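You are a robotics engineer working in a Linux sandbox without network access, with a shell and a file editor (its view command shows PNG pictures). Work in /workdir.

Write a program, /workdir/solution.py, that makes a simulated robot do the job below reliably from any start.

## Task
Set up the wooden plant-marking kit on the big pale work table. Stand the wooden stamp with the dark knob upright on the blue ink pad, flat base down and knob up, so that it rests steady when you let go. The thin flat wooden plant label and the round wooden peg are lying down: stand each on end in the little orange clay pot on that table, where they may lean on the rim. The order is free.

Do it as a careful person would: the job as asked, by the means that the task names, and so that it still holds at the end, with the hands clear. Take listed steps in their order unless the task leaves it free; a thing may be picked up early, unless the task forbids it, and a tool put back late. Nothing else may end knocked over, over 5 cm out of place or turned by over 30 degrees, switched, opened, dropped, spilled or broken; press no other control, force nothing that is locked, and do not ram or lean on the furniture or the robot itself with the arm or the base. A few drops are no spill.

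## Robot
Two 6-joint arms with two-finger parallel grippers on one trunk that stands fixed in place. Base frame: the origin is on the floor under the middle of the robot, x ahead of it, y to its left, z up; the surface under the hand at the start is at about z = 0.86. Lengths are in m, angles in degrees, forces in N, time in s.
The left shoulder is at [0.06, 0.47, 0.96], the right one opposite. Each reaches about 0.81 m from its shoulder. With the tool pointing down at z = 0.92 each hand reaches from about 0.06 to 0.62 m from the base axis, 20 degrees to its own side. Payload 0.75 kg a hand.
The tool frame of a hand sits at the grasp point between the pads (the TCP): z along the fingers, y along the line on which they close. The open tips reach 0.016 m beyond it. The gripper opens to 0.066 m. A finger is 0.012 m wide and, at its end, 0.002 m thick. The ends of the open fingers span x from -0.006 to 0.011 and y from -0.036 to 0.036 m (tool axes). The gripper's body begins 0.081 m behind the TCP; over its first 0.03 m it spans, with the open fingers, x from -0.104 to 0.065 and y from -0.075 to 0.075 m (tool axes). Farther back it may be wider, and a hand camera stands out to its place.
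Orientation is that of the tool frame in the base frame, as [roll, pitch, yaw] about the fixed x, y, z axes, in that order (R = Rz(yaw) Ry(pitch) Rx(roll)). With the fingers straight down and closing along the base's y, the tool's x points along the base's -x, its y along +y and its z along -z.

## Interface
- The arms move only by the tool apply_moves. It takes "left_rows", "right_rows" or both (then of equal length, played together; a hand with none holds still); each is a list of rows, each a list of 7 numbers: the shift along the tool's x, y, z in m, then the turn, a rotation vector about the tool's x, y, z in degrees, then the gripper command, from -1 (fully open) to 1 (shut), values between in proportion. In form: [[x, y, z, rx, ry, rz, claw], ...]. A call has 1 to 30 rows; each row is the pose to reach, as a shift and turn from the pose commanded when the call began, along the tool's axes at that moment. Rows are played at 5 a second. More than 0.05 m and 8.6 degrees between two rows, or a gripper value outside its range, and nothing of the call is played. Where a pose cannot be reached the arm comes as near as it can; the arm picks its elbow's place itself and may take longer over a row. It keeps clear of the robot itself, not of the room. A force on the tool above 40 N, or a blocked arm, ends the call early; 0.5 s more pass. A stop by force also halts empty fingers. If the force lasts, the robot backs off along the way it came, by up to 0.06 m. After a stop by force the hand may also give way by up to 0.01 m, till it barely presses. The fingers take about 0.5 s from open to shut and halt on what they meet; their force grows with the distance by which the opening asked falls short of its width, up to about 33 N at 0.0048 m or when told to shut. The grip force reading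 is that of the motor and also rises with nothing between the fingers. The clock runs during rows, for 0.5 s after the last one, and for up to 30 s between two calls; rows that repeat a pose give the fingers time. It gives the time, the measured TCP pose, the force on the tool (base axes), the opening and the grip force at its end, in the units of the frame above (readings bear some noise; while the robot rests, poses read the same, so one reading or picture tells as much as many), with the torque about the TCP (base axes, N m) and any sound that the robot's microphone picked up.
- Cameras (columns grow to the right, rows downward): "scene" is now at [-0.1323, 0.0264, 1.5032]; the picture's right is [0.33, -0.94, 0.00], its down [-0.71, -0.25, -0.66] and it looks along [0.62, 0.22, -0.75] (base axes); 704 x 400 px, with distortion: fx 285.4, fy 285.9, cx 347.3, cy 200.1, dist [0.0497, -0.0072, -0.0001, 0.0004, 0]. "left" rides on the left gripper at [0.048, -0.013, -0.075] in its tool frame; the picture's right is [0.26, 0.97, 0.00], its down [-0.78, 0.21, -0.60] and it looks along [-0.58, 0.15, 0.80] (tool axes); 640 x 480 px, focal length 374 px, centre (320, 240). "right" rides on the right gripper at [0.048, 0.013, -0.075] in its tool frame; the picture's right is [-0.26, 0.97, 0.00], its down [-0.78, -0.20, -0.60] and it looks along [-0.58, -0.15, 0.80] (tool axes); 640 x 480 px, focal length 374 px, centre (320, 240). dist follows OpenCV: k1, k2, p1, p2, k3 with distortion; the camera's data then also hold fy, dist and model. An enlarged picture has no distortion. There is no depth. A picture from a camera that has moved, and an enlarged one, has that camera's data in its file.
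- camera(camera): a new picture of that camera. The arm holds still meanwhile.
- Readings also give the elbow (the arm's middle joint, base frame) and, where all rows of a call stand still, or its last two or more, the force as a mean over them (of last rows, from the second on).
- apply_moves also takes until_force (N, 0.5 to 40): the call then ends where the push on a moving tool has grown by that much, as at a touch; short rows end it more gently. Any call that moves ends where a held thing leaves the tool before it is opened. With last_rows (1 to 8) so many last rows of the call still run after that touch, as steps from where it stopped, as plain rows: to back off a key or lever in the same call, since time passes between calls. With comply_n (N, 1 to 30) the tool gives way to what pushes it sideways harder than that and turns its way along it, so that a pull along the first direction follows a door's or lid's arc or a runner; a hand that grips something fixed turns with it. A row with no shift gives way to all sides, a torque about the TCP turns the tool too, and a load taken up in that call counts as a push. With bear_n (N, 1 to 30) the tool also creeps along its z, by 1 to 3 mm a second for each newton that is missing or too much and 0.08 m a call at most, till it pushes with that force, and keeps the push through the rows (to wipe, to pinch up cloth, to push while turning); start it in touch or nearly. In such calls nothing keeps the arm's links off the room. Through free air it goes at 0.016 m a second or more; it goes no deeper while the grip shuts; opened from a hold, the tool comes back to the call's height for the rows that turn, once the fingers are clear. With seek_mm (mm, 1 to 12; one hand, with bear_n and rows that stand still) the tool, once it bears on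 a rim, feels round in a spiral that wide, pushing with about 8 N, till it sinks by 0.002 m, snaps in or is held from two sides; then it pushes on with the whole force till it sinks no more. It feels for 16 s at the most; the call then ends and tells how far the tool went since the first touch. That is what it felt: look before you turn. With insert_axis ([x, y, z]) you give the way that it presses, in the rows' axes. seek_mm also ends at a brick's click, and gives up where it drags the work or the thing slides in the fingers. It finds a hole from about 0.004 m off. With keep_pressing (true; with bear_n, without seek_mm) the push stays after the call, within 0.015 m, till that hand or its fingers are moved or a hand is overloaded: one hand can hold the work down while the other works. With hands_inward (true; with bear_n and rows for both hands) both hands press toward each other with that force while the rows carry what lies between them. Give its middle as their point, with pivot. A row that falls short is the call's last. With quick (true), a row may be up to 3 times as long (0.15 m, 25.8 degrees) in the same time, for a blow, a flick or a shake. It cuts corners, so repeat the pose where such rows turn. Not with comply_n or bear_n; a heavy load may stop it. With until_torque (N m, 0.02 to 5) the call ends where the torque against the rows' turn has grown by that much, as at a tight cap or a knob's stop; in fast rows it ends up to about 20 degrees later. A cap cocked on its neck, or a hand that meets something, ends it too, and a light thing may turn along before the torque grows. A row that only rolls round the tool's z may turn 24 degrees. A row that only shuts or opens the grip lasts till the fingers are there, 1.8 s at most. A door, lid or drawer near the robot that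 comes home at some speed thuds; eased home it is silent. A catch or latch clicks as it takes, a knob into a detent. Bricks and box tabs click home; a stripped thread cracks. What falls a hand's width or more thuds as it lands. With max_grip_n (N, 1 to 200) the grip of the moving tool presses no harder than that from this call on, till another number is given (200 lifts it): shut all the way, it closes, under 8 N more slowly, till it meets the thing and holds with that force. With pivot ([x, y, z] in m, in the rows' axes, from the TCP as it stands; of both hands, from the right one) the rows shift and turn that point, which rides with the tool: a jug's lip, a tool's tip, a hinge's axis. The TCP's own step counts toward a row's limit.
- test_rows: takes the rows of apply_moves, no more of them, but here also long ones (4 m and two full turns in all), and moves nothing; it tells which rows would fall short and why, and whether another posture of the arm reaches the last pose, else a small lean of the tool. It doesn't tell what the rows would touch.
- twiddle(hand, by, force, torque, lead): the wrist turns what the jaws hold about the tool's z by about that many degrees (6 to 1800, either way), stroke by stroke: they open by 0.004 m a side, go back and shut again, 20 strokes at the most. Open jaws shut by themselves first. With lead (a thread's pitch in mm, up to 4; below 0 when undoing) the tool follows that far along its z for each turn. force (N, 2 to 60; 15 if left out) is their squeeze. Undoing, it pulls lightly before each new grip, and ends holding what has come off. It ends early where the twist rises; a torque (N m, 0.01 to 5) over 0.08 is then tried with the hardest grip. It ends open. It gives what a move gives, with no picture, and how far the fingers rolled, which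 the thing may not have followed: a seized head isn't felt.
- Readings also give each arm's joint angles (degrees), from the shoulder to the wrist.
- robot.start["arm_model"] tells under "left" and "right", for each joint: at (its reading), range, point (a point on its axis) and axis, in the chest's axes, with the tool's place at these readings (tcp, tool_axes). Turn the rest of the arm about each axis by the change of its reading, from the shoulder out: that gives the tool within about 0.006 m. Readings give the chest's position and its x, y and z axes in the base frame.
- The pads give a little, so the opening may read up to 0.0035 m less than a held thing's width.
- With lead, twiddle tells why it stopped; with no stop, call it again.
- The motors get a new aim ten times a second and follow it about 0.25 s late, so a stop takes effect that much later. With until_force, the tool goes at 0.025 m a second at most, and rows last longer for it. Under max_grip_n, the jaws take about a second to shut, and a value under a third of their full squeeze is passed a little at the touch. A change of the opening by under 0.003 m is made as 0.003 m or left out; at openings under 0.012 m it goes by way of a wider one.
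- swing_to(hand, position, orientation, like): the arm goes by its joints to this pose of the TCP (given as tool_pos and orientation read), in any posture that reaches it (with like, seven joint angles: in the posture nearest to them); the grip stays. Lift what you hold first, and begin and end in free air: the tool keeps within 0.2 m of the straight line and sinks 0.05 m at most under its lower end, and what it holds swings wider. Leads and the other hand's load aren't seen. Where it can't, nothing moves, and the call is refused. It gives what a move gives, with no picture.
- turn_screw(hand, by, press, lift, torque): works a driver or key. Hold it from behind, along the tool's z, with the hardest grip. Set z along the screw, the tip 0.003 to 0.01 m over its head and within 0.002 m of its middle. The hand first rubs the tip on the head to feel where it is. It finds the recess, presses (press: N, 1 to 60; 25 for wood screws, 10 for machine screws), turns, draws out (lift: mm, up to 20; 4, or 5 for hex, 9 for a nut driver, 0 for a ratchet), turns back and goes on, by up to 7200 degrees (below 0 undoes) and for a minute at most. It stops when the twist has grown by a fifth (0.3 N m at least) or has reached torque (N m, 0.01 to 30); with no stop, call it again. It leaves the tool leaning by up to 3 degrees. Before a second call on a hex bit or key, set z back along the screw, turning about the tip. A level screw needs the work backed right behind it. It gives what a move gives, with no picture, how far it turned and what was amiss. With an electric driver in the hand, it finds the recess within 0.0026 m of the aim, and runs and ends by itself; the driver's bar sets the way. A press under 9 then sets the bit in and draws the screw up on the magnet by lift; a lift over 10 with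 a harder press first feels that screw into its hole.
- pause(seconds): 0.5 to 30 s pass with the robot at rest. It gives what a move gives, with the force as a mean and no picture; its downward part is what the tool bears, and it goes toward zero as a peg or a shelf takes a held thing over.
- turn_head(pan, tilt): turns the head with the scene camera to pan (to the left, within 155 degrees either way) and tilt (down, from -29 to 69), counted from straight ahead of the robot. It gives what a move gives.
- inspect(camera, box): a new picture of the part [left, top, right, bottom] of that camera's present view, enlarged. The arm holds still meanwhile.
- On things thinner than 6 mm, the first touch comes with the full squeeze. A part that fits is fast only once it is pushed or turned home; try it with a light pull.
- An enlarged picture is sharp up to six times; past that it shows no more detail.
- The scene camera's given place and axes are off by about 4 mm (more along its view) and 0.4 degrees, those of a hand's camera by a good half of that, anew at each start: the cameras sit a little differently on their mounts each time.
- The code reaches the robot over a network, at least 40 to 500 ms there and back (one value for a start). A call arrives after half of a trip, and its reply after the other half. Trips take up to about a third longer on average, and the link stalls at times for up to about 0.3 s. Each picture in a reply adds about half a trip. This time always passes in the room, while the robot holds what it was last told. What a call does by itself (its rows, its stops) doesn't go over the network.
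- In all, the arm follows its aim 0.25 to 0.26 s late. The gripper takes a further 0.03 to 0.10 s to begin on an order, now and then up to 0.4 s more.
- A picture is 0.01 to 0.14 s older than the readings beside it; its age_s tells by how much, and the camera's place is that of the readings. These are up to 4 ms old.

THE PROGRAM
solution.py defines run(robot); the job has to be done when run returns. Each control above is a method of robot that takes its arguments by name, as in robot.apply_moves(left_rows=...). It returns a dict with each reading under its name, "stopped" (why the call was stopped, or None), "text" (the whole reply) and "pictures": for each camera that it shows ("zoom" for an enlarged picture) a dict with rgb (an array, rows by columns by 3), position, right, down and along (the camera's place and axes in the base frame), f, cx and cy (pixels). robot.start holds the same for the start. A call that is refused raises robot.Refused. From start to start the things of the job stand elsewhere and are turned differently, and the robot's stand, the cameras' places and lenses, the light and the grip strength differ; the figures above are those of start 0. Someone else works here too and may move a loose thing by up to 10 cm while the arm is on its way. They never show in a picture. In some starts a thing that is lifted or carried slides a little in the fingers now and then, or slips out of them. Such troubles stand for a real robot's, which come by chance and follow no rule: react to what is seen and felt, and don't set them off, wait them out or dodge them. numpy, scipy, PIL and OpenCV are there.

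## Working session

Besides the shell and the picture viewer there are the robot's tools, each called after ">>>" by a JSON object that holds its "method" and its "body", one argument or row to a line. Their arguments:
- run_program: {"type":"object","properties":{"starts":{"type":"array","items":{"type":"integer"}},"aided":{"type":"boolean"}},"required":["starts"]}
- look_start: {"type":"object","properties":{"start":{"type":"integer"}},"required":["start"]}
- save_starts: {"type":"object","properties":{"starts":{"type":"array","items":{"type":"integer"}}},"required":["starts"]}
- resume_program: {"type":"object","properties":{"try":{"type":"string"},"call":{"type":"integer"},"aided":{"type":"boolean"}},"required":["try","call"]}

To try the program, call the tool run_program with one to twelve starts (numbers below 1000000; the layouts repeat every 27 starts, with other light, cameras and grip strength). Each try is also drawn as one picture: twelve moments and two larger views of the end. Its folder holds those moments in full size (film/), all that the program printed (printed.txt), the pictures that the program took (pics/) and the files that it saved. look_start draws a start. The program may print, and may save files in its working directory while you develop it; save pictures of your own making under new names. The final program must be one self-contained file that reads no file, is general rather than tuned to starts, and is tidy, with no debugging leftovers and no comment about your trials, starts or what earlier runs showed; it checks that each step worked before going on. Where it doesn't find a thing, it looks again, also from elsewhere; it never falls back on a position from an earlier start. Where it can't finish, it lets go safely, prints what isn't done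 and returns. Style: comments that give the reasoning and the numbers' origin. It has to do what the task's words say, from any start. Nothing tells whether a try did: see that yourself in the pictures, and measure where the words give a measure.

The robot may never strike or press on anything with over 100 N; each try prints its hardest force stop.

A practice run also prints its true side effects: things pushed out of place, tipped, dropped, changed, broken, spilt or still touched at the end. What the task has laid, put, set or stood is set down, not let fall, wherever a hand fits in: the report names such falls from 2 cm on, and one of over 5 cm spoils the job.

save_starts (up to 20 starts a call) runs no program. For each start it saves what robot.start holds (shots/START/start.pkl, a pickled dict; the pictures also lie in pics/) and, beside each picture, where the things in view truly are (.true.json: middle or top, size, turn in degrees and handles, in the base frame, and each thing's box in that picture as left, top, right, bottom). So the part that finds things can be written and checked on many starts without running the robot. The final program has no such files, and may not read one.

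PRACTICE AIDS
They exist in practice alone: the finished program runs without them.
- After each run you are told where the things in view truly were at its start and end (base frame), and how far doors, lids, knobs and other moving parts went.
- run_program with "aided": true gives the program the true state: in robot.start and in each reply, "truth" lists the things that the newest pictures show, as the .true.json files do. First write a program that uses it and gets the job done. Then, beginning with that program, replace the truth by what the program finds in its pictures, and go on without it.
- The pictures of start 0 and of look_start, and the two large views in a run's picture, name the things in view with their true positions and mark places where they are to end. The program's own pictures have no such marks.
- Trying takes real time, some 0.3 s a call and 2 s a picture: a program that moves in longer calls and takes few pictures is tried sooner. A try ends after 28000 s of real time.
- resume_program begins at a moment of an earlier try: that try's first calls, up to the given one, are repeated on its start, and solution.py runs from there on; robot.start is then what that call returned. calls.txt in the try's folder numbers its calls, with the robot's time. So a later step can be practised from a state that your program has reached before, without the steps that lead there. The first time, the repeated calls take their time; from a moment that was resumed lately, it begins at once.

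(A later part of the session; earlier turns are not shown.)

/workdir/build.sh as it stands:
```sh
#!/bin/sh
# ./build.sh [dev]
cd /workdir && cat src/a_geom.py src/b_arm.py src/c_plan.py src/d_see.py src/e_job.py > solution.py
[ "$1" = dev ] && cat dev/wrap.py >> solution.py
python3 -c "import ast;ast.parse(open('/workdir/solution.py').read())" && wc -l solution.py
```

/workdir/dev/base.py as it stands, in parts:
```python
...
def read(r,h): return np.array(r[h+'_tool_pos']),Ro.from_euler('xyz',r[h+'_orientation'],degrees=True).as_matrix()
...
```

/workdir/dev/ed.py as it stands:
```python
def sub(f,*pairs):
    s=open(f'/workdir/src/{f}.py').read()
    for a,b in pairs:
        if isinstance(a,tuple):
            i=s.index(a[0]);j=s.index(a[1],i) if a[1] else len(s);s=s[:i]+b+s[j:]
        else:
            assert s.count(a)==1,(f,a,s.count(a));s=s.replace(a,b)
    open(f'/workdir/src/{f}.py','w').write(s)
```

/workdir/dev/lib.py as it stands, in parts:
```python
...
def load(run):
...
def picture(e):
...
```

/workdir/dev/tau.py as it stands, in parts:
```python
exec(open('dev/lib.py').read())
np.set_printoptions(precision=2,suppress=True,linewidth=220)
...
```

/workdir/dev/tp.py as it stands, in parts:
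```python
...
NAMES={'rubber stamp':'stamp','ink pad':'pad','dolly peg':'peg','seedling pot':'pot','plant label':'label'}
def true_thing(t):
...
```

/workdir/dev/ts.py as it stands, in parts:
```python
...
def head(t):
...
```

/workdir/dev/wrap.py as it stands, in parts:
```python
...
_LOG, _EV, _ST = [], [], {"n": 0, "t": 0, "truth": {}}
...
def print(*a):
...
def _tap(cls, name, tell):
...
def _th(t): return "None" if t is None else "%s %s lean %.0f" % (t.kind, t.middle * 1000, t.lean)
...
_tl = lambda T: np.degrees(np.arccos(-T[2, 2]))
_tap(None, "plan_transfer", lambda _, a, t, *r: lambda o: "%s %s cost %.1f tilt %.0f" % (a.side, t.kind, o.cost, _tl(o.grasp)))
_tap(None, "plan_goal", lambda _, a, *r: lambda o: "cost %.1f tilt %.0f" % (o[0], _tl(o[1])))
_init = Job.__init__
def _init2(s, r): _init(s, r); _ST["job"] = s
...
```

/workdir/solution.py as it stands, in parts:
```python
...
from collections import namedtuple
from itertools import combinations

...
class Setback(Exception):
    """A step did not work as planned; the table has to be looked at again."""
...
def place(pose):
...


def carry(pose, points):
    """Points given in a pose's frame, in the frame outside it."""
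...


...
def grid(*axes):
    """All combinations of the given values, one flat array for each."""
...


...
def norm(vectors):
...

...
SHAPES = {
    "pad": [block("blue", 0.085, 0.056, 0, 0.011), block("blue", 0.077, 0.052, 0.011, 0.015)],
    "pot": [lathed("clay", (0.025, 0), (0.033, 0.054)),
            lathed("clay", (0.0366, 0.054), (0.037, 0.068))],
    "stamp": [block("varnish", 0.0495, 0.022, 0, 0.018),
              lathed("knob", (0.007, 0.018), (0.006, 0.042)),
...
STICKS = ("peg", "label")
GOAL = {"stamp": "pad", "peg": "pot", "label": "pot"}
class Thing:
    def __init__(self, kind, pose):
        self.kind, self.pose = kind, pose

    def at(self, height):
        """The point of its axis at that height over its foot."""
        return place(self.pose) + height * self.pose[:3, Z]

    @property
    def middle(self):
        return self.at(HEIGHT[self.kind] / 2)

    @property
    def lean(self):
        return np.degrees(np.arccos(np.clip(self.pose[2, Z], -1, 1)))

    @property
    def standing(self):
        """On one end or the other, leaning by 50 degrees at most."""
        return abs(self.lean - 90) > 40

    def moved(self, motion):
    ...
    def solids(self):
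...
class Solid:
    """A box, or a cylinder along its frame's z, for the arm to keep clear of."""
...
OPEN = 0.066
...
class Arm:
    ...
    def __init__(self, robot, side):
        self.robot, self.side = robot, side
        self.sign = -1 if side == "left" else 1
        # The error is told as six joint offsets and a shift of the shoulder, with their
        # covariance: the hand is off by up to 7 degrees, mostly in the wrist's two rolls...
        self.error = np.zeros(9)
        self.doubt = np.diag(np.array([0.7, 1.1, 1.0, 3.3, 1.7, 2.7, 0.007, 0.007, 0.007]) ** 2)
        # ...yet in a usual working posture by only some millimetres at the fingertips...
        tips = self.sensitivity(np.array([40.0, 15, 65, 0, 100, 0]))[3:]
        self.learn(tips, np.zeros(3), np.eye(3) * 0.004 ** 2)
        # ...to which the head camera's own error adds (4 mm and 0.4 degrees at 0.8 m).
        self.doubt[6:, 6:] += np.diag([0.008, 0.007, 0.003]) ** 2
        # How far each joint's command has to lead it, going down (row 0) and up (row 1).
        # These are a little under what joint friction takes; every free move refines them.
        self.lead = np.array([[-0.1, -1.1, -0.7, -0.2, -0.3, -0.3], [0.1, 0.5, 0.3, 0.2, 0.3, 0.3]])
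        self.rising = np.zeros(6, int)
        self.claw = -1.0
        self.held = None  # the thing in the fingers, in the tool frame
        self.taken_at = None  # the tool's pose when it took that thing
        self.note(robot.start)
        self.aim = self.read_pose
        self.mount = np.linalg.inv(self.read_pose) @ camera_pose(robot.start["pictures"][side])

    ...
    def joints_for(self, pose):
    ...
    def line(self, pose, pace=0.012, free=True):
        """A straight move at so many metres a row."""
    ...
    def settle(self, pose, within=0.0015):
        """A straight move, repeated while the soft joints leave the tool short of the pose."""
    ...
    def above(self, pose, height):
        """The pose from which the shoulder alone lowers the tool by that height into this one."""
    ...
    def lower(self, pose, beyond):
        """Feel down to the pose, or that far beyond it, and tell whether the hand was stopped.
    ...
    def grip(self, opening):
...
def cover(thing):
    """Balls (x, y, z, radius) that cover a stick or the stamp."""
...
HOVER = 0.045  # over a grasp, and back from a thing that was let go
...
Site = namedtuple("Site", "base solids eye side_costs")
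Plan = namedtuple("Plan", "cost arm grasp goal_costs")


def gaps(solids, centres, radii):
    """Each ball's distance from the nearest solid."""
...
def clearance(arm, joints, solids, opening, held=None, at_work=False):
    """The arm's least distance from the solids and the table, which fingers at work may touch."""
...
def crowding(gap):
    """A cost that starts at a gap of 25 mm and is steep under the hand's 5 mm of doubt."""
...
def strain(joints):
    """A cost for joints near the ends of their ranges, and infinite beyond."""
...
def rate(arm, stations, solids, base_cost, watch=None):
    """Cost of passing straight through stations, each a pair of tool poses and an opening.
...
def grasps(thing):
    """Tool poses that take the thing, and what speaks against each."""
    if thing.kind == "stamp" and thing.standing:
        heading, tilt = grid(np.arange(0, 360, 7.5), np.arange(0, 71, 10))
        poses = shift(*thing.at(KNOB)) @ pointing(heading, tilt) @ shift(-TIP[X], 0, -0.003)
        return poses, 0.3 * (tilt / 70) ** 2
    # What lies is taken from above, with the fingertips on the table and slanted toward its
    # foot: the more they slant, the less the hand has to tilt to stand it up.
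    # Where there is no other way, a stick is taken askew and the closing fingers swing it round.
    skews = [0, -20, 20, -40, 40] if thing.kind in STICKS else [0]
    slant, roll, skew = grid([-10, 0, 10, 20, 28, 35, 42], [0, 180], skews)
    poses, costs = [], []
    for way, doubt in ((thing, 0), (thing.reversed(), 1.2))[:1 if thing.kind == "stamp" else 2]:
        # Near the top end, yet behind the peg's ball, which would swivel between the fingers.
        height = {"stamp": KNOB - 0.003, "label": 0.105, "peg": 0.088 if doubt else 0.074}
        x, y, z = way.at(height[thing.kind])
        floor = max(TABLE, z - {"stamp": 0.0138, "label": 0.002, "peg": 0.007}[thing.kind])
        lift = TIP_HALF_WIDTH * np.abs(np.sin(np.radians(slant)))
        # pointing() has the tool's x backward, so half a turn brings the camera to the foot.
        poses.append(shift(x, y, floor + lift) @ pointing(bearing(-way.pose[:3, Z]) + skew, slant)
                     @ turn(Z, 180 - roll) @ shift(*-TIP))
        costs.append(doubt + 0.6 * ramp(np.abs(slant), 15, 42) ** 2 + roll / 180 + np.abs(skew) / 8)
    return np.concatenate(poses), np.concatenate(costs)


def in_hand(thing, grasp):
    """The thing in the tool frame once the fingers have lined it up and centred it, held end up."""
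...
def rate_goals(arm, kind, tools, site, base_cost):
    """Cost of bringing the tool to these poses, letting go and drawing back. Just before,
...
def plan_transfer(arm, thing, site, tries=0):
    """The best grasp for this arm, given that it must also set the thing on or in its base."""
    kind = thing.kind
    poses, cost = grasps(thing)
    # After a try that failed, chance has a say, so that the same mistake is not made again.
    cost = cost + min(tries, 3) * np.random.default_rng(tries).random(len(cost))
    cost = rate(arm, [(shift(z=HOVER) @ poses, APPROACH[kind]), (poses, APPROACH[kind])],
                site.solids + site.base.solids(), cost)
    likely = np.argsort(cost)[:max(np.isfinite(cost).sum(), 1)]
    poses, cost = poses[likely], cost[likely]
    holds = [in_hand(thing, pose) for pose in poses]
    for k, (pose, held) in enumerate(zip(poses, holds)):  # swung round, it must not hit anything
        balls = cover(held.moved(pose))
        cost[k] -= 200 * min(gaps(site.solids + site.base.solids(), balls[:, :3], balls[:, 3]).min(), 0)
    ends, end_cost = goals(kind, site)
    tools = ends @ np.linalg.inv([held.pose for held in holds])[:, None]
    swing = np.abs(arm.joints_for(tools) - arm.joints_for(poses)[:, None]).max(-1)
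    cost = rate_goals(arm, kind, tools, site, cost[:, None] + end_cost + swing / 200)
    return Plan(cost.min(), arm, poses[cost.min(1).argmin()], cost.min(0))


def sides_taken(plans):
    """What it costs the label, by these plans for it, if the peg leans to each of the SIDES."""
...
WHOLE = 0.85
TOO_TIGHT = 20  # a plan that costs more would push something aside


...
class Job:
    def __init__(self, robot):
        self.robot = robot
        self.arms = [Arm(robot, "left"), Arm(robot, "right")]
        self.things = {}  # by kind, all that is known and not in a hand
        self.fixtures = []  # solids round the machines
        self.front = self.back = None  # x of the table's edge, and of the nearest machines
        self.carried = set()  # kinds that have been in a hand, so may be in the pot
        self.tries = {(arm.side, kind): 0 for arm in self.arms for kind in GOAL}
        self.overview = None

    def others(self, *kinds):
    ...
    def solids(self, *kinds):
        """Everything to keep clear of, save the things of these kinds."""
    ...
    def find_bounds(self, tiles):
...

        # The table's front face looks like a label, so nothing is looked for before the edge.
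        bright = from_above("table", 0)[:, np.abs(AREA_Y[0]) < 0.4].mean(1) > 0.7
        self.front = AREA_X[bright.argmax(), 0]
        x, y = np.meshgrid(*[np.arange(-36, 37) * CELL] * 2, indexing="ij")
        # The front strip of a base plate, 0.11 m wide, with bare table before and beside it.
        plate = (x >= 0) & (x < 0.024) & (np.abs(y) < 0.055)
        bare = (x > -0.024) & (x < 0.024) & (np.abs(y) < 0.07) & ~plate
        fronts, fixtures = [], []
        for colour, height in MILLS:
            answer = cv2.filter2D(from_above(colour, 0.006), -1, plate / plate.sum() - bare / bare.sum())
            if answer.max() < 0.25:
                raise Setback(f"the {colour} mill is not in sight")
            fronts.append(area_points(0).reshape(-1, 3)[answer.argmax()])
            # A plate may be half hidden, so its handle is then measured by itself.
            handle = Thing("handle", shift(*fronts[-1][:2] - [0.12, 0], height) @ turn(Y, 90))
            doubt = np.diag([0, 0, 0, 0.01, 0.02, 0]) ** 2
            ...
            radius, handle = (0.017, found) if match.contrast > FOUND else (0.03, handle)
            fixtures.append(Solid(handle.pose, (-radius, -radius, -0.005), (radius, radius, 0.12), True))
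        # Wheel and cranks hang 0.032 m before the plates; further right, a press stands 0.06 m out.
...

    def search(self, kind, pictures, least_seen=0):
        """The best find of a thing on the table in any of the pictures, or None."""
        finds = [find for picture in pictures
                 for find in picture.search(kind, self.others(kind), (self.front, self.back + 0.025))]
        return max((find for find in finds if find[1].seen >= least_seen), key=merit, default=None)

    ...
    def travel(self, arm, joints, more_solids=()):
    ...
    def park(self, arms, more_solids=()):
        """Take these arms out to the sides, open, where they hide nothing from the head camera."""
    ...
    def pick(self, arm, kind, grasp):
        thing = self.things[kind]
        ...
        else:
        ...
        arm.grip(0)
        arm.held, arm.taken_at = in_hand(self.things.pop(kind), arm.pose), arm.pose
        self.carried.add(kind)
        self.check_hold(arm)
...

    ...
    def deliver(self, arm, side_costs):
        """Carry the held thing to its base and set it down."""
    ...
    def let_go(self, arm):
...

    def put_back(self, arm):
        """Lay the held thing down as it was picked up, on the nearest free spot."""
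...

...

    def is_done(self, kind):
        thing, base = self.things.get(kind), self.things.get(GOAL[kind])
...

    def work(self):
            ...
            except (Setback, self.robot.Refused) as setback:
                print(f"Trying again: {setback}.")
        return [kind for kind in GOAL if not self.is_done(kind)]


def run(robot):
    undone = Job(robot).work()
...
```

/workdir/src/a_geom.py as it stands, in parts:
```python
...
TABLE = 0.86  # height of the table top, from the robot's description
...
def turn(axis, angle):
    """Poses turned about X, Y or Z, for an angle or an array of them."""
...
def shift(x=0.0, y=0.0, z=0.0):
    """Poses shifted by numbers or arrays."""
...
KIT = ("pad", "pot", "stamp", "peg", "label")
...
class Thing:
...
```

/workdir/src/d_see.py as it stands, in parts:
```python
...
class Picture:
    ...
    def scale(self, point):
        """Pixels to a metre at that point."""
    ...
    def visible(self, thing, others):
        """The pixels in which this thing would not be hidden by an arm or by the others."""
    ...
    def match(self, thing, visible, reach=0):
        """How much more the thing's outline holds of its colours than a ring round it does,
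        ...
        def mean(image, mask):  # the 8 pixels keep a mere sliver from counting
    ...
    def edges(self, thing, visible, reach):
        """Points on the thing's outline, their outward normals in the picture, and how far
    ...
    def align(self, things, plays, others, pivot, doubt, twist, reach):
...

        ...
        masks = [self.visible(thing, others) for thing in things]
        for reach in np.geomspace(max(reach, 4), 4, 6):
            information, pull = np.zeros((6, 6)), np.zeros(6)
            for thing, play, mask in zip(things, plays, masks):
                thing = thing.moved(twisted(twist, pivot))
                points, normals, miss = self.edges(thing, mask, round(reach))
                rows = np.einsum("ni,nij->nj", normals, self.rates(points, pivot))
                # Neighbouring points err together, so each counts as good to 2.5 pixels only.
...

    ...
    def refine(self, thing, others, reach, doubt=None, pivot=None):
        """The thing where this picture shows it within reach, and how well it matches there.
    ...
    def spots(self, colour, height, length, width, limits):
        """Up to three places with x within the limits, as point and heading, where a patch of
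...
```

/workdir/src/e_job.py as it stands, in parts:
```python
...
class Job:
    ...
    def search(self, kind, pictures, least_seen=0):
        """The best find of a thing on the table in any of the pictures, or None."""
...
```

View /workdir/v/a.png

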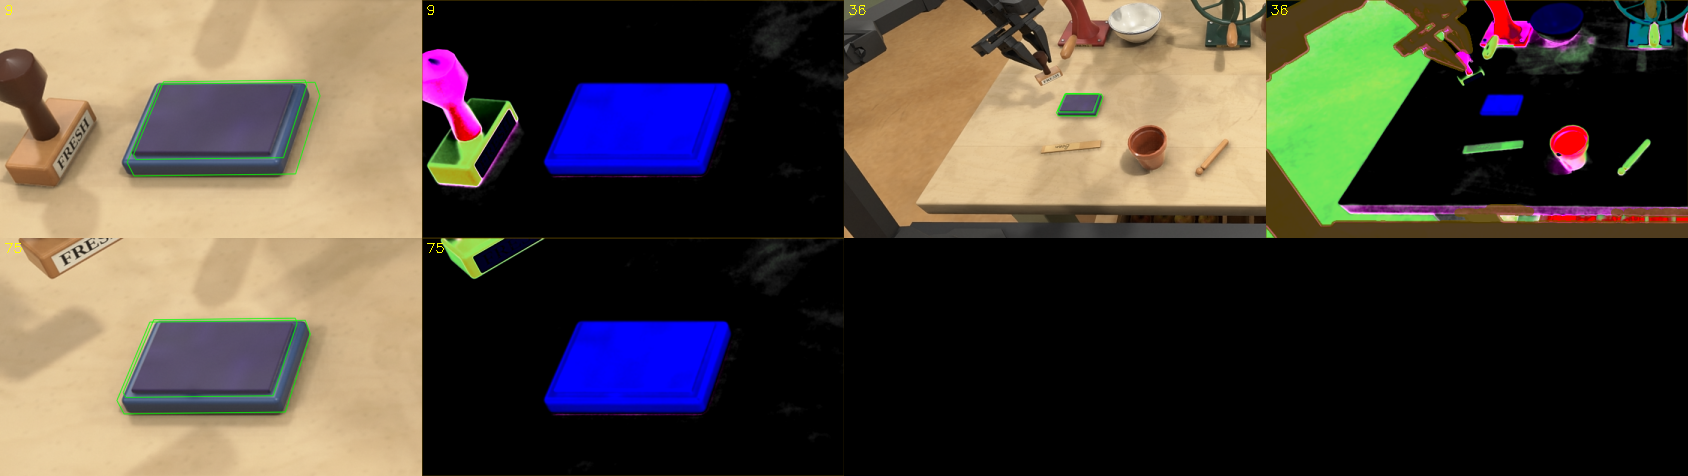

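```bash
cd /workdir && cat > /tmp/s.py <<'EOF'
exec(open('dev/lib.py').read())
L=load('015_start51')
e=L[9];P=picture(e)
p,h=next(P.spots('blue',0.013,0.085,0.056,(0.2,0.7)));print(p*1000,h)
t=Thing('pad',shift(*p[:2],TABLE)@turn(Z,h));vis=P.visible(t,[]);print(P.scale(t.middle))
for r in (0.008,0.012,0.02):
    print(r,P.match(t,vis,int(r*P.scale(t.middle))));f,m=P.refine(t,[],r);print(f.middle*1000,m)
f,m=P.refine(t,[],0.008)
for k in range(3):
    pts,nr,miss=P.edges(f,vis,14);print(np.c_[nr,miss][::8].round(1).tolist())
    f,m=P.refine(f,[],0.0005);print(f.middle*1000,m)
EOF
python3 /tmp/s.py; python3 - <<'EOF'
import json
print([ (t['name'],t.get('size'),t['centre']) for t in json.load(open('/workdir/shots/51/pics/000_scene.true.json')) if 'pad' in t['name']])
EOF
```

```text
[436. 348. 873.] 90.0
3107.7510023301966
0.008 Match(contrast=np.float64(0.8524116694170516), seen=np.float64(1.0), offset=array([-7, -9]))
[440.19 348.03 867.5 ] Match(contrast=np.float64(0.7482579872012138), seen=np.float64(1.0), offset=array([0, 0]))
0.012 Match(contrast=np.float64(0.8524116694170516), seen=np.float64(1.0), offset=array([-7, -9]))
[440.19 348.03 867.5 ] Match(contrast=np.float64(0.7482579872012138), seen=np.float64(1.0), offset=array([0, 0]))
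0.02 Match(contrast=np.float64(0.8524116694170516), seen=np.float64(1.0), offset=array([-7, -9]))
[440.19 348.03 867.5 ] Match(contrast=np.float64(0.7482579872012138), seen=np.float64(1.0), offset=array([0, 0]))
[[0.0, 1.0, -4.2], [0.0, 1.0, -1.2], [0.0, 1.0, -1.8], [0.0, 1.0, -2.2], [0.0, 1.0, -2.8], [0.0, 1.0, -3.2], [0.0, 1.0, -3.2], [0.0, 1.0, -4.2], [-0.9, 0.5, 4.8], [-0.9, -0.4, 8.2], [-0.9, -0.4, 7.8], [-0.9, -0.4, 7.2], [-0.9, -0.4, 6.2], [-0.0, -1.0, 1.2], [-0.0, -1.0, -2.8], [-0.0, -1.0, -3.2], [-0.0, -1.0, -3.8], [-0.0, -1.0, -4.2], [-0.0, -1.0, -4.8], [-0.0, -1.0, -4.8], [-0.0, -1.0, -5.2]]
[440.15 351.28 867.5 ] Match(contrast=np.float64(0.8533006287179887), seen=np.float64(1.0), offset=array([0, 0]))
[[1.0, 0.3, -9.8], [1.0, 0.3, -9.8], [1.0, 0.3, -10.2], [1.0, 0.3, -10.8], [1.0, 0.3, -11.8], [0.0, 1.0, -1.2], [0.0, 1.0, -1.8], [0.0, 1.0, -2.2], [0.0, 1.0, -2.8], [0.0, 1.0, -2.8], [0.0, 1.0, -3.2], [0.0, 1.0, -3.8], [0.0, 1.0, -4.2], [-0.9, 0.5, -1.8], [-0.9, -0.4, -1.2], [-0.9, -0.4, -1.8], [-0.9, -0.4, -2.2], [-0.9, -0.4, -3.2], [-0.0, -1.0, -6.8], [-0.0, -1.0, -2.8], [-0.0, -1.0, -2.8], [-0.0, -1.0, -3.2], [-0.0, -1.0, -3.8], [-0.0, -1.0, -4.2], [-0.0, -1.0, -4.8], [-0.0, -1.0, -4.8], [-0.0, -1.0, -5.2]]
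[440.12 353.37 867.5 ] Match(contrast=np.float64(0.8531945322174579), seen=np.float64(1.0), offset=array([0, 0]))
[[1.0, 0.3, -3.2], [1.0, 0.3, -3.8], [1.0, 0.3, -4.2], [1.0, 0.3, -4.8], [1.0, 0.3, -5.2], [0.0, 1.0, -1.2], [0.0, 1.0, -1.8], [0.0, 1.0, -2.2], [0.0, 1.0, -2.8], [0.0, 1.0, -2.8], [0.0, 1.0, -3.2], [0.0, 1.0, -3.8], [0.0, 1.0, -4.2], [-0.9, 0.5, -7.8], [-0.9, -0.4, -7.2], [-0.9, -0.4, -7.8], [-0.9, -0.4, -8.2], [-0.9, -0.4, -8.8], [-0.0, -1.0, -1.8], [-0.0, -1.0, -11.8], [-0.0, -1.0, -2.8], [-0.0, -1.0, -3.2], [-0.0, -1.0, -3.8], [-0.0, -1.0, -4.2], [-0.0, -1.0, -4.8], [-0.0, -1.0, -4.8], [-0.0, -1.0, -5.2]]
[440.09 353.43 867.5 ] Match(contrast=np.float64(0.8529778075171635), seen=np.float64(1.0), offset=array([0, 0]))Traceback (most recent call last):
  File "<stdin>", line 2, in <module>
TypeError: string indices must be integers, not 'str'
```

```bash
cd /workdir && ls dev; cat dev/ts.py | head -60; cat dev/tm.py; cat dev/tp.py
```

```text
base.py
e1.py
e2.py
e3.py
e4.py
ed.py
errs.pkl
ev.py
fit0.py
fit1.py
kin0.py
lag.py
lib.py
q1.py
q2.py
q3.py
q4.py
q5.py
q6.py
q7.py
q8.py
sm.py
t1.py
t2.py
t3.py
t4.py
tau.py
tm.py
tp.py
ts.py
wrap.py
import sys,json,glob,pickle,time
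sys.path.insert(0,'.');from mont import mont
src=''.join(open(f'src/{f}.py').read() for f in('a_geom','b_arm','c_plan','d_see'));exec(src)
np.set_printoptions(precision=2,suppress=True,linewidth=200)
exec(open('dev/tp.py').read().split('\n',3)[3].split('if __name__')[0])
def drawn(shot,P,things):
    im=np.ascontiguousarray(shot['rgb'][:,:,::-1])
    for t in things:
        for p in t.parts():
            uv=P.project(p.points)
            if np.abs(uv).max()<3000:cv2.polylines(im,[np.int32(cv2.convexHull(np.float32(uv))*8)],True,(0,255,0),1,cv2.LINE_AA,3)
    return im
def cmap(P):
    c=P.colours;col=dict(blue=(255,0,0),clay=(0,0,255),wood=(0,140,0),pale=(90,90,90),knob=(255,0,255),green=(120,120,0),red=(0,0,120))
    im=sum(c[k][...,None]*np.array(v) for k,v in col.items());im[P.free==0]=im[P.free==0]*.3+(0,60,80)
    return np.uint8(np.clip(im,0,255))
def head(t):
    a=t.pose[:3,2] if t.kind in('peg','label') else t.pose[:3,0];return np.degrees(np.arctan2(a[1],a[0]))
if __name__=='__main__':
  ims=[]
  for s in [0,17,23,9]:
    log=pickle.load(open(f'runs/005_start{s}/log.pkl','rb'));W={NAMES[n]:true_thing(t) for n,t in log[-1]['truth'].items() if n in NAMES}
    t0=time.time();PP=[Picture(log[k]['pic']) for k in(1,2)];F={};o=[]
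    for k in('pad','pot','stamp','peg','label'):
        f=[x for x in(P.search(k,list(F.values()),.66) for P in PP) if x]
        if not f:o.append(k+' none');continue
        t,m=max(f,key=lambda f:f[1].contrast*f[1].seen**.5);F[k]=t
        o.append('%s %s %.0f c%.2f'%(k,((t.middle-W[k].middle)*1000).round(1)[:2],(head(t)-head(W[k])+90)%180-90,m.contrast))
    print(s,' | '.join(o),'%.1fs'%(time.time()-t0))
    if s in(0,23):
        ims+=[drawn(log[1]['pic'],PP[0],F.values()),cmap(PP[0]),cmap(PP[1])]
        ims+=[np.ascontiguousarray(log[5]['pic']['rgb'][:400,:,::-1]),cmap(Picture(log[5]['pic']))[:400],cmap(Picture(log[10]['pic']))[:400]]
  mont(ims,3,'v/a.png',.8)
exec(open('dev/lib.py').read())
from multiprocessing import Pool
def one(s):
    W,fix,r=layout(s);A=[Arm(r,h) for h in('left','right')];rng=np.random.default_rng(s);out=[]
    back=place(np.linalg.inv(fix[0].inward))[0]-fix[0].half[0];front=.19 if back<.63 else .24
    for k in('stamp','peg','label'):
        n=0
        while n<(5 if k!='stamp' else 2):
            a=rng.uniform(0,6.283);d=rng.uniform(.05,.1);t=W[k].moved(shift(d*np.cos(a),d*np.sin(a)));b=cover(t)
            if gaps(fix+[x for m in W if m!=k for x in W[m].solids()],b[:,:3],b[:,3]).min()<.008 or b[:,0].min()<front+.01:continue
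            n+=1;sol=fix+[x for m in W if m not in(k,GOAL[k]) for x in W[m].solids()]
            S=Site(W[GOAL[k]],sol,np.array([-.12,0,1.51]),np.zeros(12))
            p=min((plan_transfer(a,t,S) for a in A),key=lambda p:p.cost);out.append((s,k,p.cost,(t.middle[:2],round((bearing(p.grasp[:3,1])-bearing(t.pose[:3,2]))%180-90))))
    return out
if __name__=='__main__':
    R=sum(Pool(2).map(one,range(27),1),[]);c=np.array([x[2] for x in R]);print(len(c),[(t,int((c>t).sum())) for t in(4,6,8,12,20,100)])
    for x in R:
        if x[2]>5.5:print(x[0],x[1],'%.1f'%x[2],x[3])
import sys,json,glob,pickle,time
src=''.join(open(f'src/{f}.py').read() for f in('a_geom','b_arm','c_plan'));exec(src)
np.set_printoptions(precision=2,suppress=True,linewidth=200)
NAMES={'rubber stamp':'stamp','ink pad':'pad','dolly peg':'peg','seedling pot':'pot','plant label':'label'}
def true_thing(t):
    k=NAMES[t['name']];x,y,z=t['centre']
    if k in('peg','label'):return Thing(k,shift(x,y,z)@turn(Z,t['yaw']+(90 if k=='label' else 0))@turn(Y,90)@shift(z=-HEIGHT[k]/2))
    return Thing(k,shift(x,y,TABLE)@turn(Z,t['yaw']))
def mills(gx,gy):
    return [Solid(shift(),(gx-.037,gy-.2,.905),(1.2,gy+.7,1.45)),Solid(shift(),(gx-.007,gy-.2,.8),(1.2,gy+.7,1.45)),Solid(shift(),(gx-.067,-1.5,.8),(1.2,gy-.2,1.45))]+[
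      Solid(shift(gx,gy+dy,z)@turn(Y,90),(-.017,-.017,-.125),(.017,.017,0),True) for dy,z in((0,.965),(.4,.925))]
class R_:pass
def layout(s):
    T={}
    for ss in(s,s+27):
      for f in glob.glob(f'shots/{ss}/pics/*.true.json'):
        for t in json.load(open(f))['things']:T[t['name']]=t
    g=T['coffee mill crank']['pivot'] if 'coffee mill crank' in T else np.array(T['grain mill crank']['pivot'])-[0,.4,0]
    r=R_();r.start=pickle.load(open(f'shots/{s}/start.pkl','rb'))
    return {NAMES[n]:true_thing(T[n]) for n in NAMES},mills(g[0]+.022,g[1]),r
if __name__=='__main__':
  for s in map(int,sys.argv[1:]) if sys.argv[1:] else range(27):
    W,fix,r=layout(s);A=[Arm(r,h) for h in('left','right')];o=[];t0=time.time()
    for k in('stamp','peg','label'):
        sol=fix+[x for n in W if n not in(k,GOAL[k]) for x in W[n].solids()]
        eye=np.array([-.12,0,1.51]);S=Site(W[GOAL[k]],sol,eye,np.zeros(12))
        if k=='peg':S=S._replace(side_costs=sides_taken([plan_transfer(a,W['label'],S._replace(solids=fix+[x for n in('pad','stamp') for x in W[n].solids()])) for a in A]))
        P=min((plan_transfer(a,W[k],S) for a in A),key=lambda p:p.cost);a=P.arm
        if not np.isfinite(P.cost):o.append(k+' NONE');continue
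        a.held=in_hand(W[k],P.grasp);a.read_pose=shift(z=HOVER)@P.grasp;a.opening=WIDTH[k]
        c,tool=plan_goal(a,S)
        try:n=len(plan_route(a,a.joints_for(lead_in(k,tool,CARRY_IN[k])),sol+W[GOAL[k]].solids()))
        except Setback:n=-1
        tl=lambda T:np.degrees(np.arccos(-T[2,2]))
        rev=k!='stamp' and a.held.moved(P.grasp).pose[:3,2]@W[k].pose[:3,2]<0
        W[k]=a.held.moved(tool);ln=W[k].lean
        if k=='peg':
            z=W[k].pose[:3,2];h=np.degrees(np.arctan2(z[1],z[0]));W[k]=Thing(k,shift(*W[k].at(0))@turn(Z,h)@turn(Y,18))
        o.append('%s %s%s c%.1f t%2.0f>%2.0f ln%2.0f n%2d'%(k[:3],a.side[0],'R' if rev else ' ',P.cost,tl(P.grasp),tl(tool),ln,n)+(' x%+d'%np.sign(a.held.at(0)[0]) if k!='stamp' else ' %s %.0f'%((lambda m:((place(m)[:2]*1000).round(),np.degrees(np.arctan2(m[1,0],m[0,0]))%180))(np.linalg.inv(W['pad'].pose)@W[k].pose))));a.held=None
    print(s,' | '.join(o),'%.0fs'%(time.time()-t0))
```

```bash
cd /workdir && cat > dev/tf.py <<'EOF'
# first-survey accuracy on logged close-ups, against the truth less the camera's common offset
exec(open('dev/lib.py').read())
from multiprocessing import Pool
def one(d):
    L=pickle.load(open(d+'/log.pkl','rb'));T={}
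    for e in L[:14]:
        for t in e['rep'].get('truth') or []:
            if t['name'] in NAMES:T.setdefault(NAMES[t['name']],true_thing(t))
    ins=[e for e in L if e['name']=='inspect'][4:9];E={};F=[]
    for k,e in zip(KIT,ins):
        f=max(picture(e).search(k,F,(.19,.7)),key=merit,default=None)
        if f is None or k not in T:return d,None
        F.append(f[0]);E[k]=np.r_[(f[0].middle-T[k].middle)[:2]*1000,(head(f[0])-head(T[k])+90)%180-90 if k!='pot' else 0]
    E=np.array(list(E.values()));E[:,:2]-=np.median(E[:,:2],0);return d,E
if __name__=='__main__':
    R=Pool(2).map(one,sorted(glob.glob('runs/01[1-7]*')))
    print('missed',[d for d,E in R if E is None]);A=np.array([E for d,E in R if E is not None])
    print(len(A));print('mean',A.mean(0).tolist().__repr__()[:0],A.mean(0).round(1).tolist());print('sd',A.std(0).round(1).tolist());print('max',np.abs(A).max(0).round(1).tolist())
EOF
export OMP_NUM_THREADS=1; python3 dev/tf.py; cat > /tmp/e.py <<'EOF'
exec(open('dev/ed.py').read())
sub('d_see',('''        for reach in np.geomspace(max(reach, 4), 4, 6):
            information, pull = np.zeros((6, 6)), np.zeros(6)
''','''        information, pull = np.zeros((6, 6)), np.zeros(6)
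        for reach in np.geomspace(max(reach, 4), 4, 6):
            # The wider passes still count a little, in case a narrower one loses an edge.
            information, pull = information / 5, pull / 5
'''))
EOF
python3 /tmp/e.py; python3 dev/tf.py
```

```text
missed ['runs/011_start10', 'runs/011_start11', 'runs/011_start12', 'runs/011_start13', 'runs/011_start14', 'runs/011_start15', 'runs/011_start16', 'runs/011_start18']
37
mean  [[1.7, -0.1, 0.1], [0.7, -0.1, 0.0], [-1.1, -0.3, -0.3], [-0.7, 0.7, 0.2], [0.0, -0.0, 0.0]]
sd [[1.7, 1.4, 0.6], [0.9, 0.9, 0.0], [1.1, 1.1, 2.0], [1.3, 1.7, 0.5], [1.0, 0.5, 0.4]]
max [[5.0, 4.5, 1.7], [3.9, 2.7, 0.0], [3.8, 3.2, 4.6], [4.1, 5.1, 0.9], [2.4, 1.7, 0.9]]
missed ['runs/011_start10', 'runs/011_start11', 'runs/011_start12', 'runs/011_start13', 'runs/011_start14', 'runs/011_start15', 'runs/011_start16', 'runs/011_start18']
37
mean  [[1.7, 0.0, -0.0], [0.8, -0.1, 0.0], [-1.2, -0.3, -0.4], [-0.7, 0.7, 0.2], [-0.0, -0.0, 0.0]]
sd [[1.7, 1.1, 0.5], [1.0, 0.9, 0.0], [1.1, 1.2, 2.1], [1.2, 1.7, 0.5], [1.0, 0.4, 0.4]]
max [[5.0, 2.4, 1.3], [3.9, 3.0, 0.0], [3.8, 3.3, 5.3], [4.0, 4.9, 0.9], [2.3, 1.6, 0.9]]
```

```bash
cd /workdir && export OMP_NUM_THREADS=1; time python3 dev/tm.py
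```

```text
324 [(4, 12), (6, 6), (8, 3), (12, 2), (20, 0), (100, 0)]
7 peg 14.3 (array([ 0.49, -0.04]), 40)
7 peg 7.3 (array([ 0.49, -0.06]), 40)
7 peg 12.2 (array([ 0.51, -0.05]), 40)
21 label 6.9 (array([0.53, 0.07]), -40)
22 stamp 10.5 (array([ 0.3 , -0.22]), 82)
22 stamp 7.0 (array([ 0.32, -0.12]), -8)
real	3m6.257s
user	5m42.819s
sys	0m11.782s
```

View /workdir/runs/017_start17/film.png

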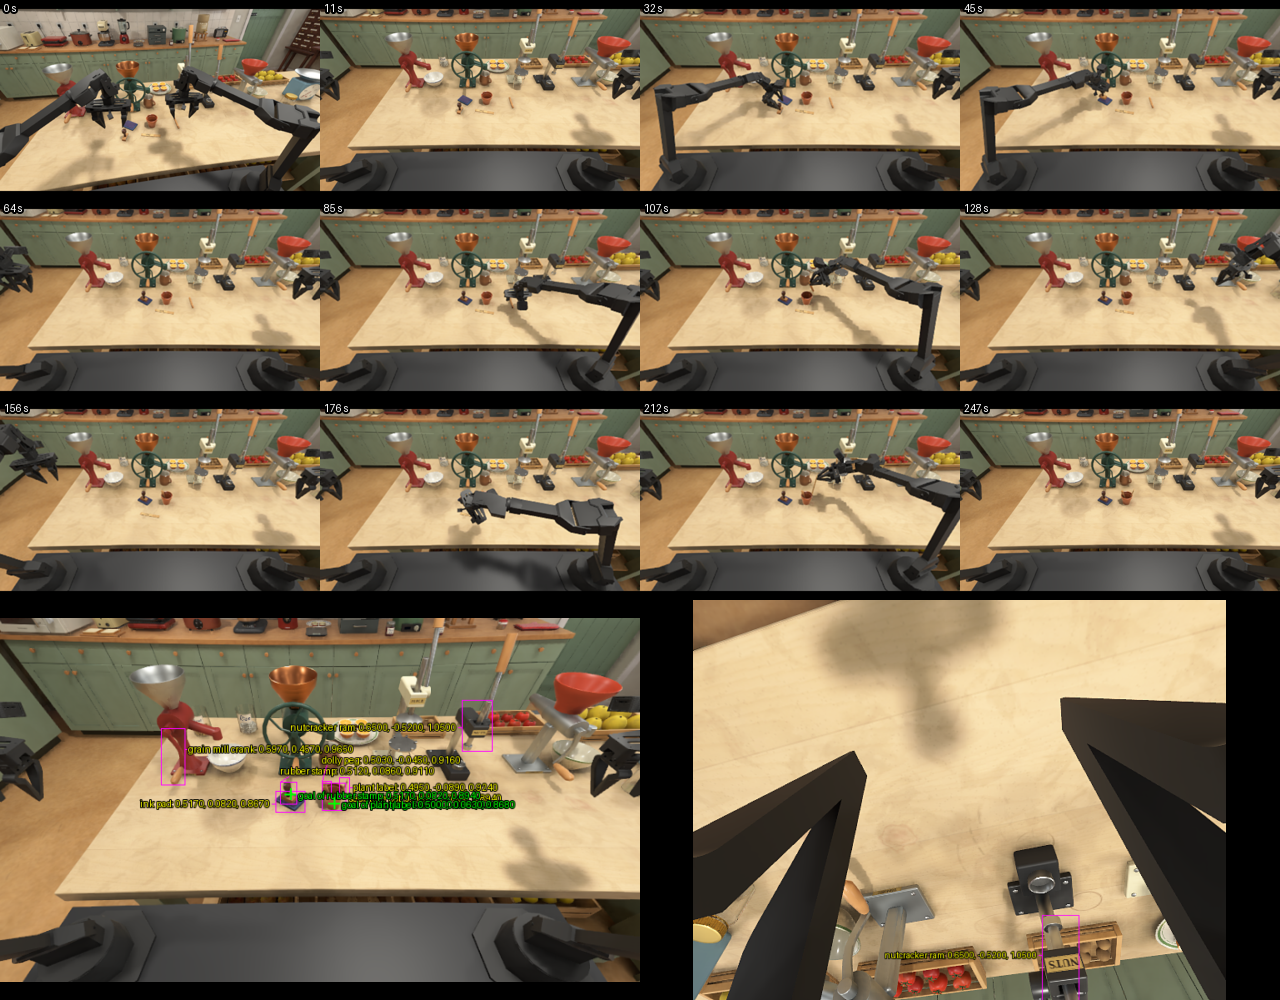

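```bash
cd /workdir && cat > /tmp/e.py <<'EOF'
exec(open('dev/ed.py').read())
sub('b_arm',('''        self.taken_at = None  # the tool's pose when it took that thing
''','''        self.rested = None  # that thing as it lay or stood before it was lifted
'''))
sub('c_plan',('''Plan = namedtuple("Plan", "cost arm grasp goal_costs")
''','''# A plan that is not direct only puts the thing down somewhere handier.
Plan = namedtuple("Plan", "cost arm grasp direct goal_costs")
TOO_TIGHT = 20  # a pose that costs more would push something aside
DETOUR = 8  # only one direct plan in a hundred costs more
'''),
('''    skews = [0, -20, 20, -40, 40] if thing.kind in STICKS else [0]
    slant, roll, skew = grid([-10, 0, 10, 20, 28, 35, 42], [0, 180], skews)
''','''    slants = [-10, 0, 10, 20, 28, 35, 42]
    if thing.kind in STICKS:
        slant, roll, skew = grid(slants, [0, 180], [0, -20, 20, -40, 40])
    else:  # the stamp has only one end to be taken by, so may have to be taken against the slant
        slant, roll, skew = grid([-42, -30, -20] + slants, [0, 180], [0])
'''),
('''    """The best grasp for this arm, given that it must also set the thing on or in its base."""
    kind = thing.kind
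    poses, cost = grasps(thing)
    # After a try that failed, chance has a say, so that the same mistake is not made again.
    cost = cost + min(tries, 3) * np.random.default_rng(tries).random(len(cost))
''','''    """The best grasp for this arm, given that it must also set the thing on or in its base."""
    kind = thing.kind
    poses, cost = grasps(thing)
'''),
('''    cost = rate_goals(arm, kind, tools, site, cost[:, None] + end_cost + swing / 200)
    return Plan(cost.min(), arm, poses[cost.min(1).argmin()], cost.min(0))
''','''    whole = rate_goals(arm, kind, tools, site, cost[:, None] + end_cost + swing / 200)
    options = np.array([cost, whole.min(1)])
    options[options > TOO_TIGHT] = np.inf
    # With each try a detour gets dearer and chance has more say, so that no mistake repeats itself.
    options[0] += DETOUR + 4 * tries
    options += min(tries, 3) * np.random.default_rng(tries).random(len(cost))
    direct, best = np.unravel_index(options.argmin(), options.shape)
    return Plan(options.min(), arm, poses[best], bool(direct), whole.min(0))
'''))
sub('e_job',('''TOO_TIGHT = 20  # a plan that costs more would push something aside
''',''),
('''        self.fixtures = []  # solids round the machines
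''','''        self.fixtures = []  # solids round the machines
        self.handles = []  # the mills' crank handles, which look like pegs
'''),
('''        fronts, fixtures = [], []
''','''        fronts, fixtures, self.handles = [], [], []
'''),
('''            fixtures.append(Solid(handle.pose,''','''            self.handles.append(handle)
            fixtures.append(Solid(handle.pose,'''),
('''        finds = [find for picture in pictures
                 for find in picture.search(kind, self.others(kind), (self.front, self.back + 0.025))]
''','''        others, limits = self.others(kind) + self.handles, (self.front, self.back + 0.025)
        finds = [find for picture in pictures for find in picture.search(kind, others, limits)]
'''),
('''        arm.held, arm.taken_at = in_hand(self.things.pop(kind), arm.pose), arm.pose
''','''        arm.held = in_hand(self.things.pop(kind), arm.pose)
        arm.rested = arm.held.moved(arm.pose)
'''),
(('    def put_back(self, arm):','    def is_done('),'''    def free_spot(self, arm):
        """The tool pose that puts the held thing on the table as it rested before, on a free
        spot and so turned that it can be taken to its base from there."""
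        rested = arm.rested
        x, y, spin = grid(np.arange(self.front + 0.06, self.back - 0.1, 0.03),
                          np.arange(-0.44, 0.45, 0.04), np.arange(0, 360, 30))
        ends = (shift(x, y, TABLE - rested.lowest) @ turn(Z, spin)
                @ shift(*rested.middle * [-1, -1, 0]) @ rested.pose)
        tools, balls = ends @ np.linalg.inv(arm.held.pose), cover(Thing(rested.kind, np.eye(4)))
        off_table = Solid(shift(), (-2, -2, 0), (self.front, 2, 2))
        gap = gaps(self.solids() + [off_table], carry(ends, balls[:, :3]), balls[:, 3]).min(-1)
        cost = crowding(gap - 0.02) + np.abs(arm.joints_for(tools) - arm.joints).max(-1) / 100
        cost = rate(arm, [(shift(z=HOVER) @ tools, OPEN), (tools, OPEN)], self.solids(), cost)
        if np.isinf(cost.min()):
            raise Setback(f"there is no free spot for the {rested.kind}")
        choices = [np.where(spin == one, cost, np.inf).argmin() for one in set(spin[cost < np.inf])]
        onward = [min(self.plan(Thing(rested.kind, ends[k]), self.site(rested.kind)).cost, 50)
                  if GOAL[rested.kind] in self.things else 0 for k in choices]
        return tools[choices[np.argmin(cost[choices] + onward)]]

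    def put_down(self, arm):
        """Put the held thing on the table, or leave it where it is if it was not lifted yet."""
        if norm(arm.held.moved(arm.pose).middle - arm.rested.middle) > 0.01:
            tool = self.free_spot(arm)
            self.travel(arm, arm.joints_for(shift(z=HOVER) @ tool))
            arm.settle(arm.above(tool, 0.014), 0.003)
            arm.lower(tool, 0.012)
        self.let_go(arm)

    def free(self, arm):
        """After a setback: put down what the hand holds, or lift it out from among the things."""
        if arm.held and arm.opening > 0.001:
            self.put_down(arm)
        elif place(arm.pose)[Z] < TABLE + 0.06:
            arm.line(shift(z=HOVER) @ arm.pose)
        arm.held = None

    def give_up(self, arm):
        """With no better place to be had, set the held thing on whatever is under it."""
        thing = arm.held.moved(arm.pose)
        with suppress(Setback, self.robot.Refused):
            arm.lower(shift(z=TABLE - thing.lowest) @ arm.pose, 0.012)
        with suppress(Setback, self.robot.Refused):
            self.let_go(arm)
            self.park([arm])

    def plans(self, thing, site):
        return [plan_transfer(arm, thing, site, self.tries[arm.side, thing.kind])
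                for arm in self.arms]

    def plan(self, thing, site):
        return min(self.plans(thing, site), key=lambda plan: plan.cost)

    def transfer(self, kind):
        site = self.site(kind)
        if kind == "peg" and "label" in self.things and not self.is_done("label"):
            # The label is harder to bring in, so the peg leaves it the best side of the pot.
            site = self.site(kind, sides_taken(self.plans(self.things["label"], self.site("label"))))
        cost, arm, grasp, direct, _ = self.plan(self.things[kind], site)
        self.tries[arm.side, kind] += 1
        if np.isinf(cost):
            raise Setback(f"neither hand can take the {kind}")
        self.pick(arm, kind, grasp)
        if direct:
            self.deliver(arm, site.side_costs)
        else:
            self.put_down(arm)

'''),
('''                print(f"Trying again: {setback}.")
''','''                print(f"Trying again: {setback}.")
        for arm in self.arms:
            if arm.held:
                self.give_up(arm)
'''))
sub('a_geom',('''from itertools import''','''from contextlib import suppress
from itertools import'''),('''    @property
    def standing(self):''','''    @property
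    def lowest(self):
        return min(carry(self.pose, part.points)[:, Z].min() for part in SHAPES[self.kind])

    @property
    def standing(self):'''))
s=open('dev/wrap.py').read()
s=s.replace('''"%s %s cost %.1f tilt %.0f" % (a.side, t.kind, o.cost, _tl(o.grasp))''','''"%s %s cost %.1f tilt %.0f %s" % (a.side, t.kind, o.cost, _tl(o.grasp), "" if o.direct else "DETOUR")''')
s=s.replace('''_init = Job.__init__''','''def _fs(_, job, arm):
    n = len(_EV)
    def tell(o):
        del _EV[n:]; return "%s" % _th(arm.held.moved(o))
    return tell
_tap(Job, "free_spot", _fs)
_init = Job.__init__''')
open('dev/wrap.py','w').write(s)
EOF
python3 /tmp/e.py; cat > dev/drop.py <<'EOF'

# ======== practice hook: tip the stamp over once, to practise the recovery ========
_deliver = Job.deliver
def _deliver2(job, arm, side_costs):
    if arm.held.kind == "stamp" and not _ST.get("dropped"):
        _ST["dropped"] = True
        rng = np.random.default_rng(int(abs(arm.rested.middle[1]) * 1e6))
        for _ in range(200):
            p = place(arm.pose); a = rng.uniform(0, 360)
            m = shift(*p + [rng.uniform(-.05, .08), rng.uniform(-.06, .06), -0.012]) @ turn(Z, a) @ turn(Y, 48) @ turn(Z, -a) @ shift(*-p)
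            q = arm.joints_for(m @ arm.pose)
            if np.isfinite(strain(q)) and clearance(arm, q, job.solids(), 0.066, arm.held, True) > 0.03 and clearance(arm, q, job.solids(), 0.066, arm.held) > 0.004:
                job.travel(arm, q); arm.held = None; arm.grip(OPEN); arm.line(arm.pose @ shift(z=-0.03)); raise Setback("practice drop")
    _deliver(job, arm, side_costs)
Job.deliver = _deliver2
_is_done = Job.is_done
Job.is_done = lambda job, kind: kind != "stamp" or _is_done(job, kind)
EOF
./build.sh dev; cat dev/drop.py >> solution.py
```

```text
1663 solution.py
```

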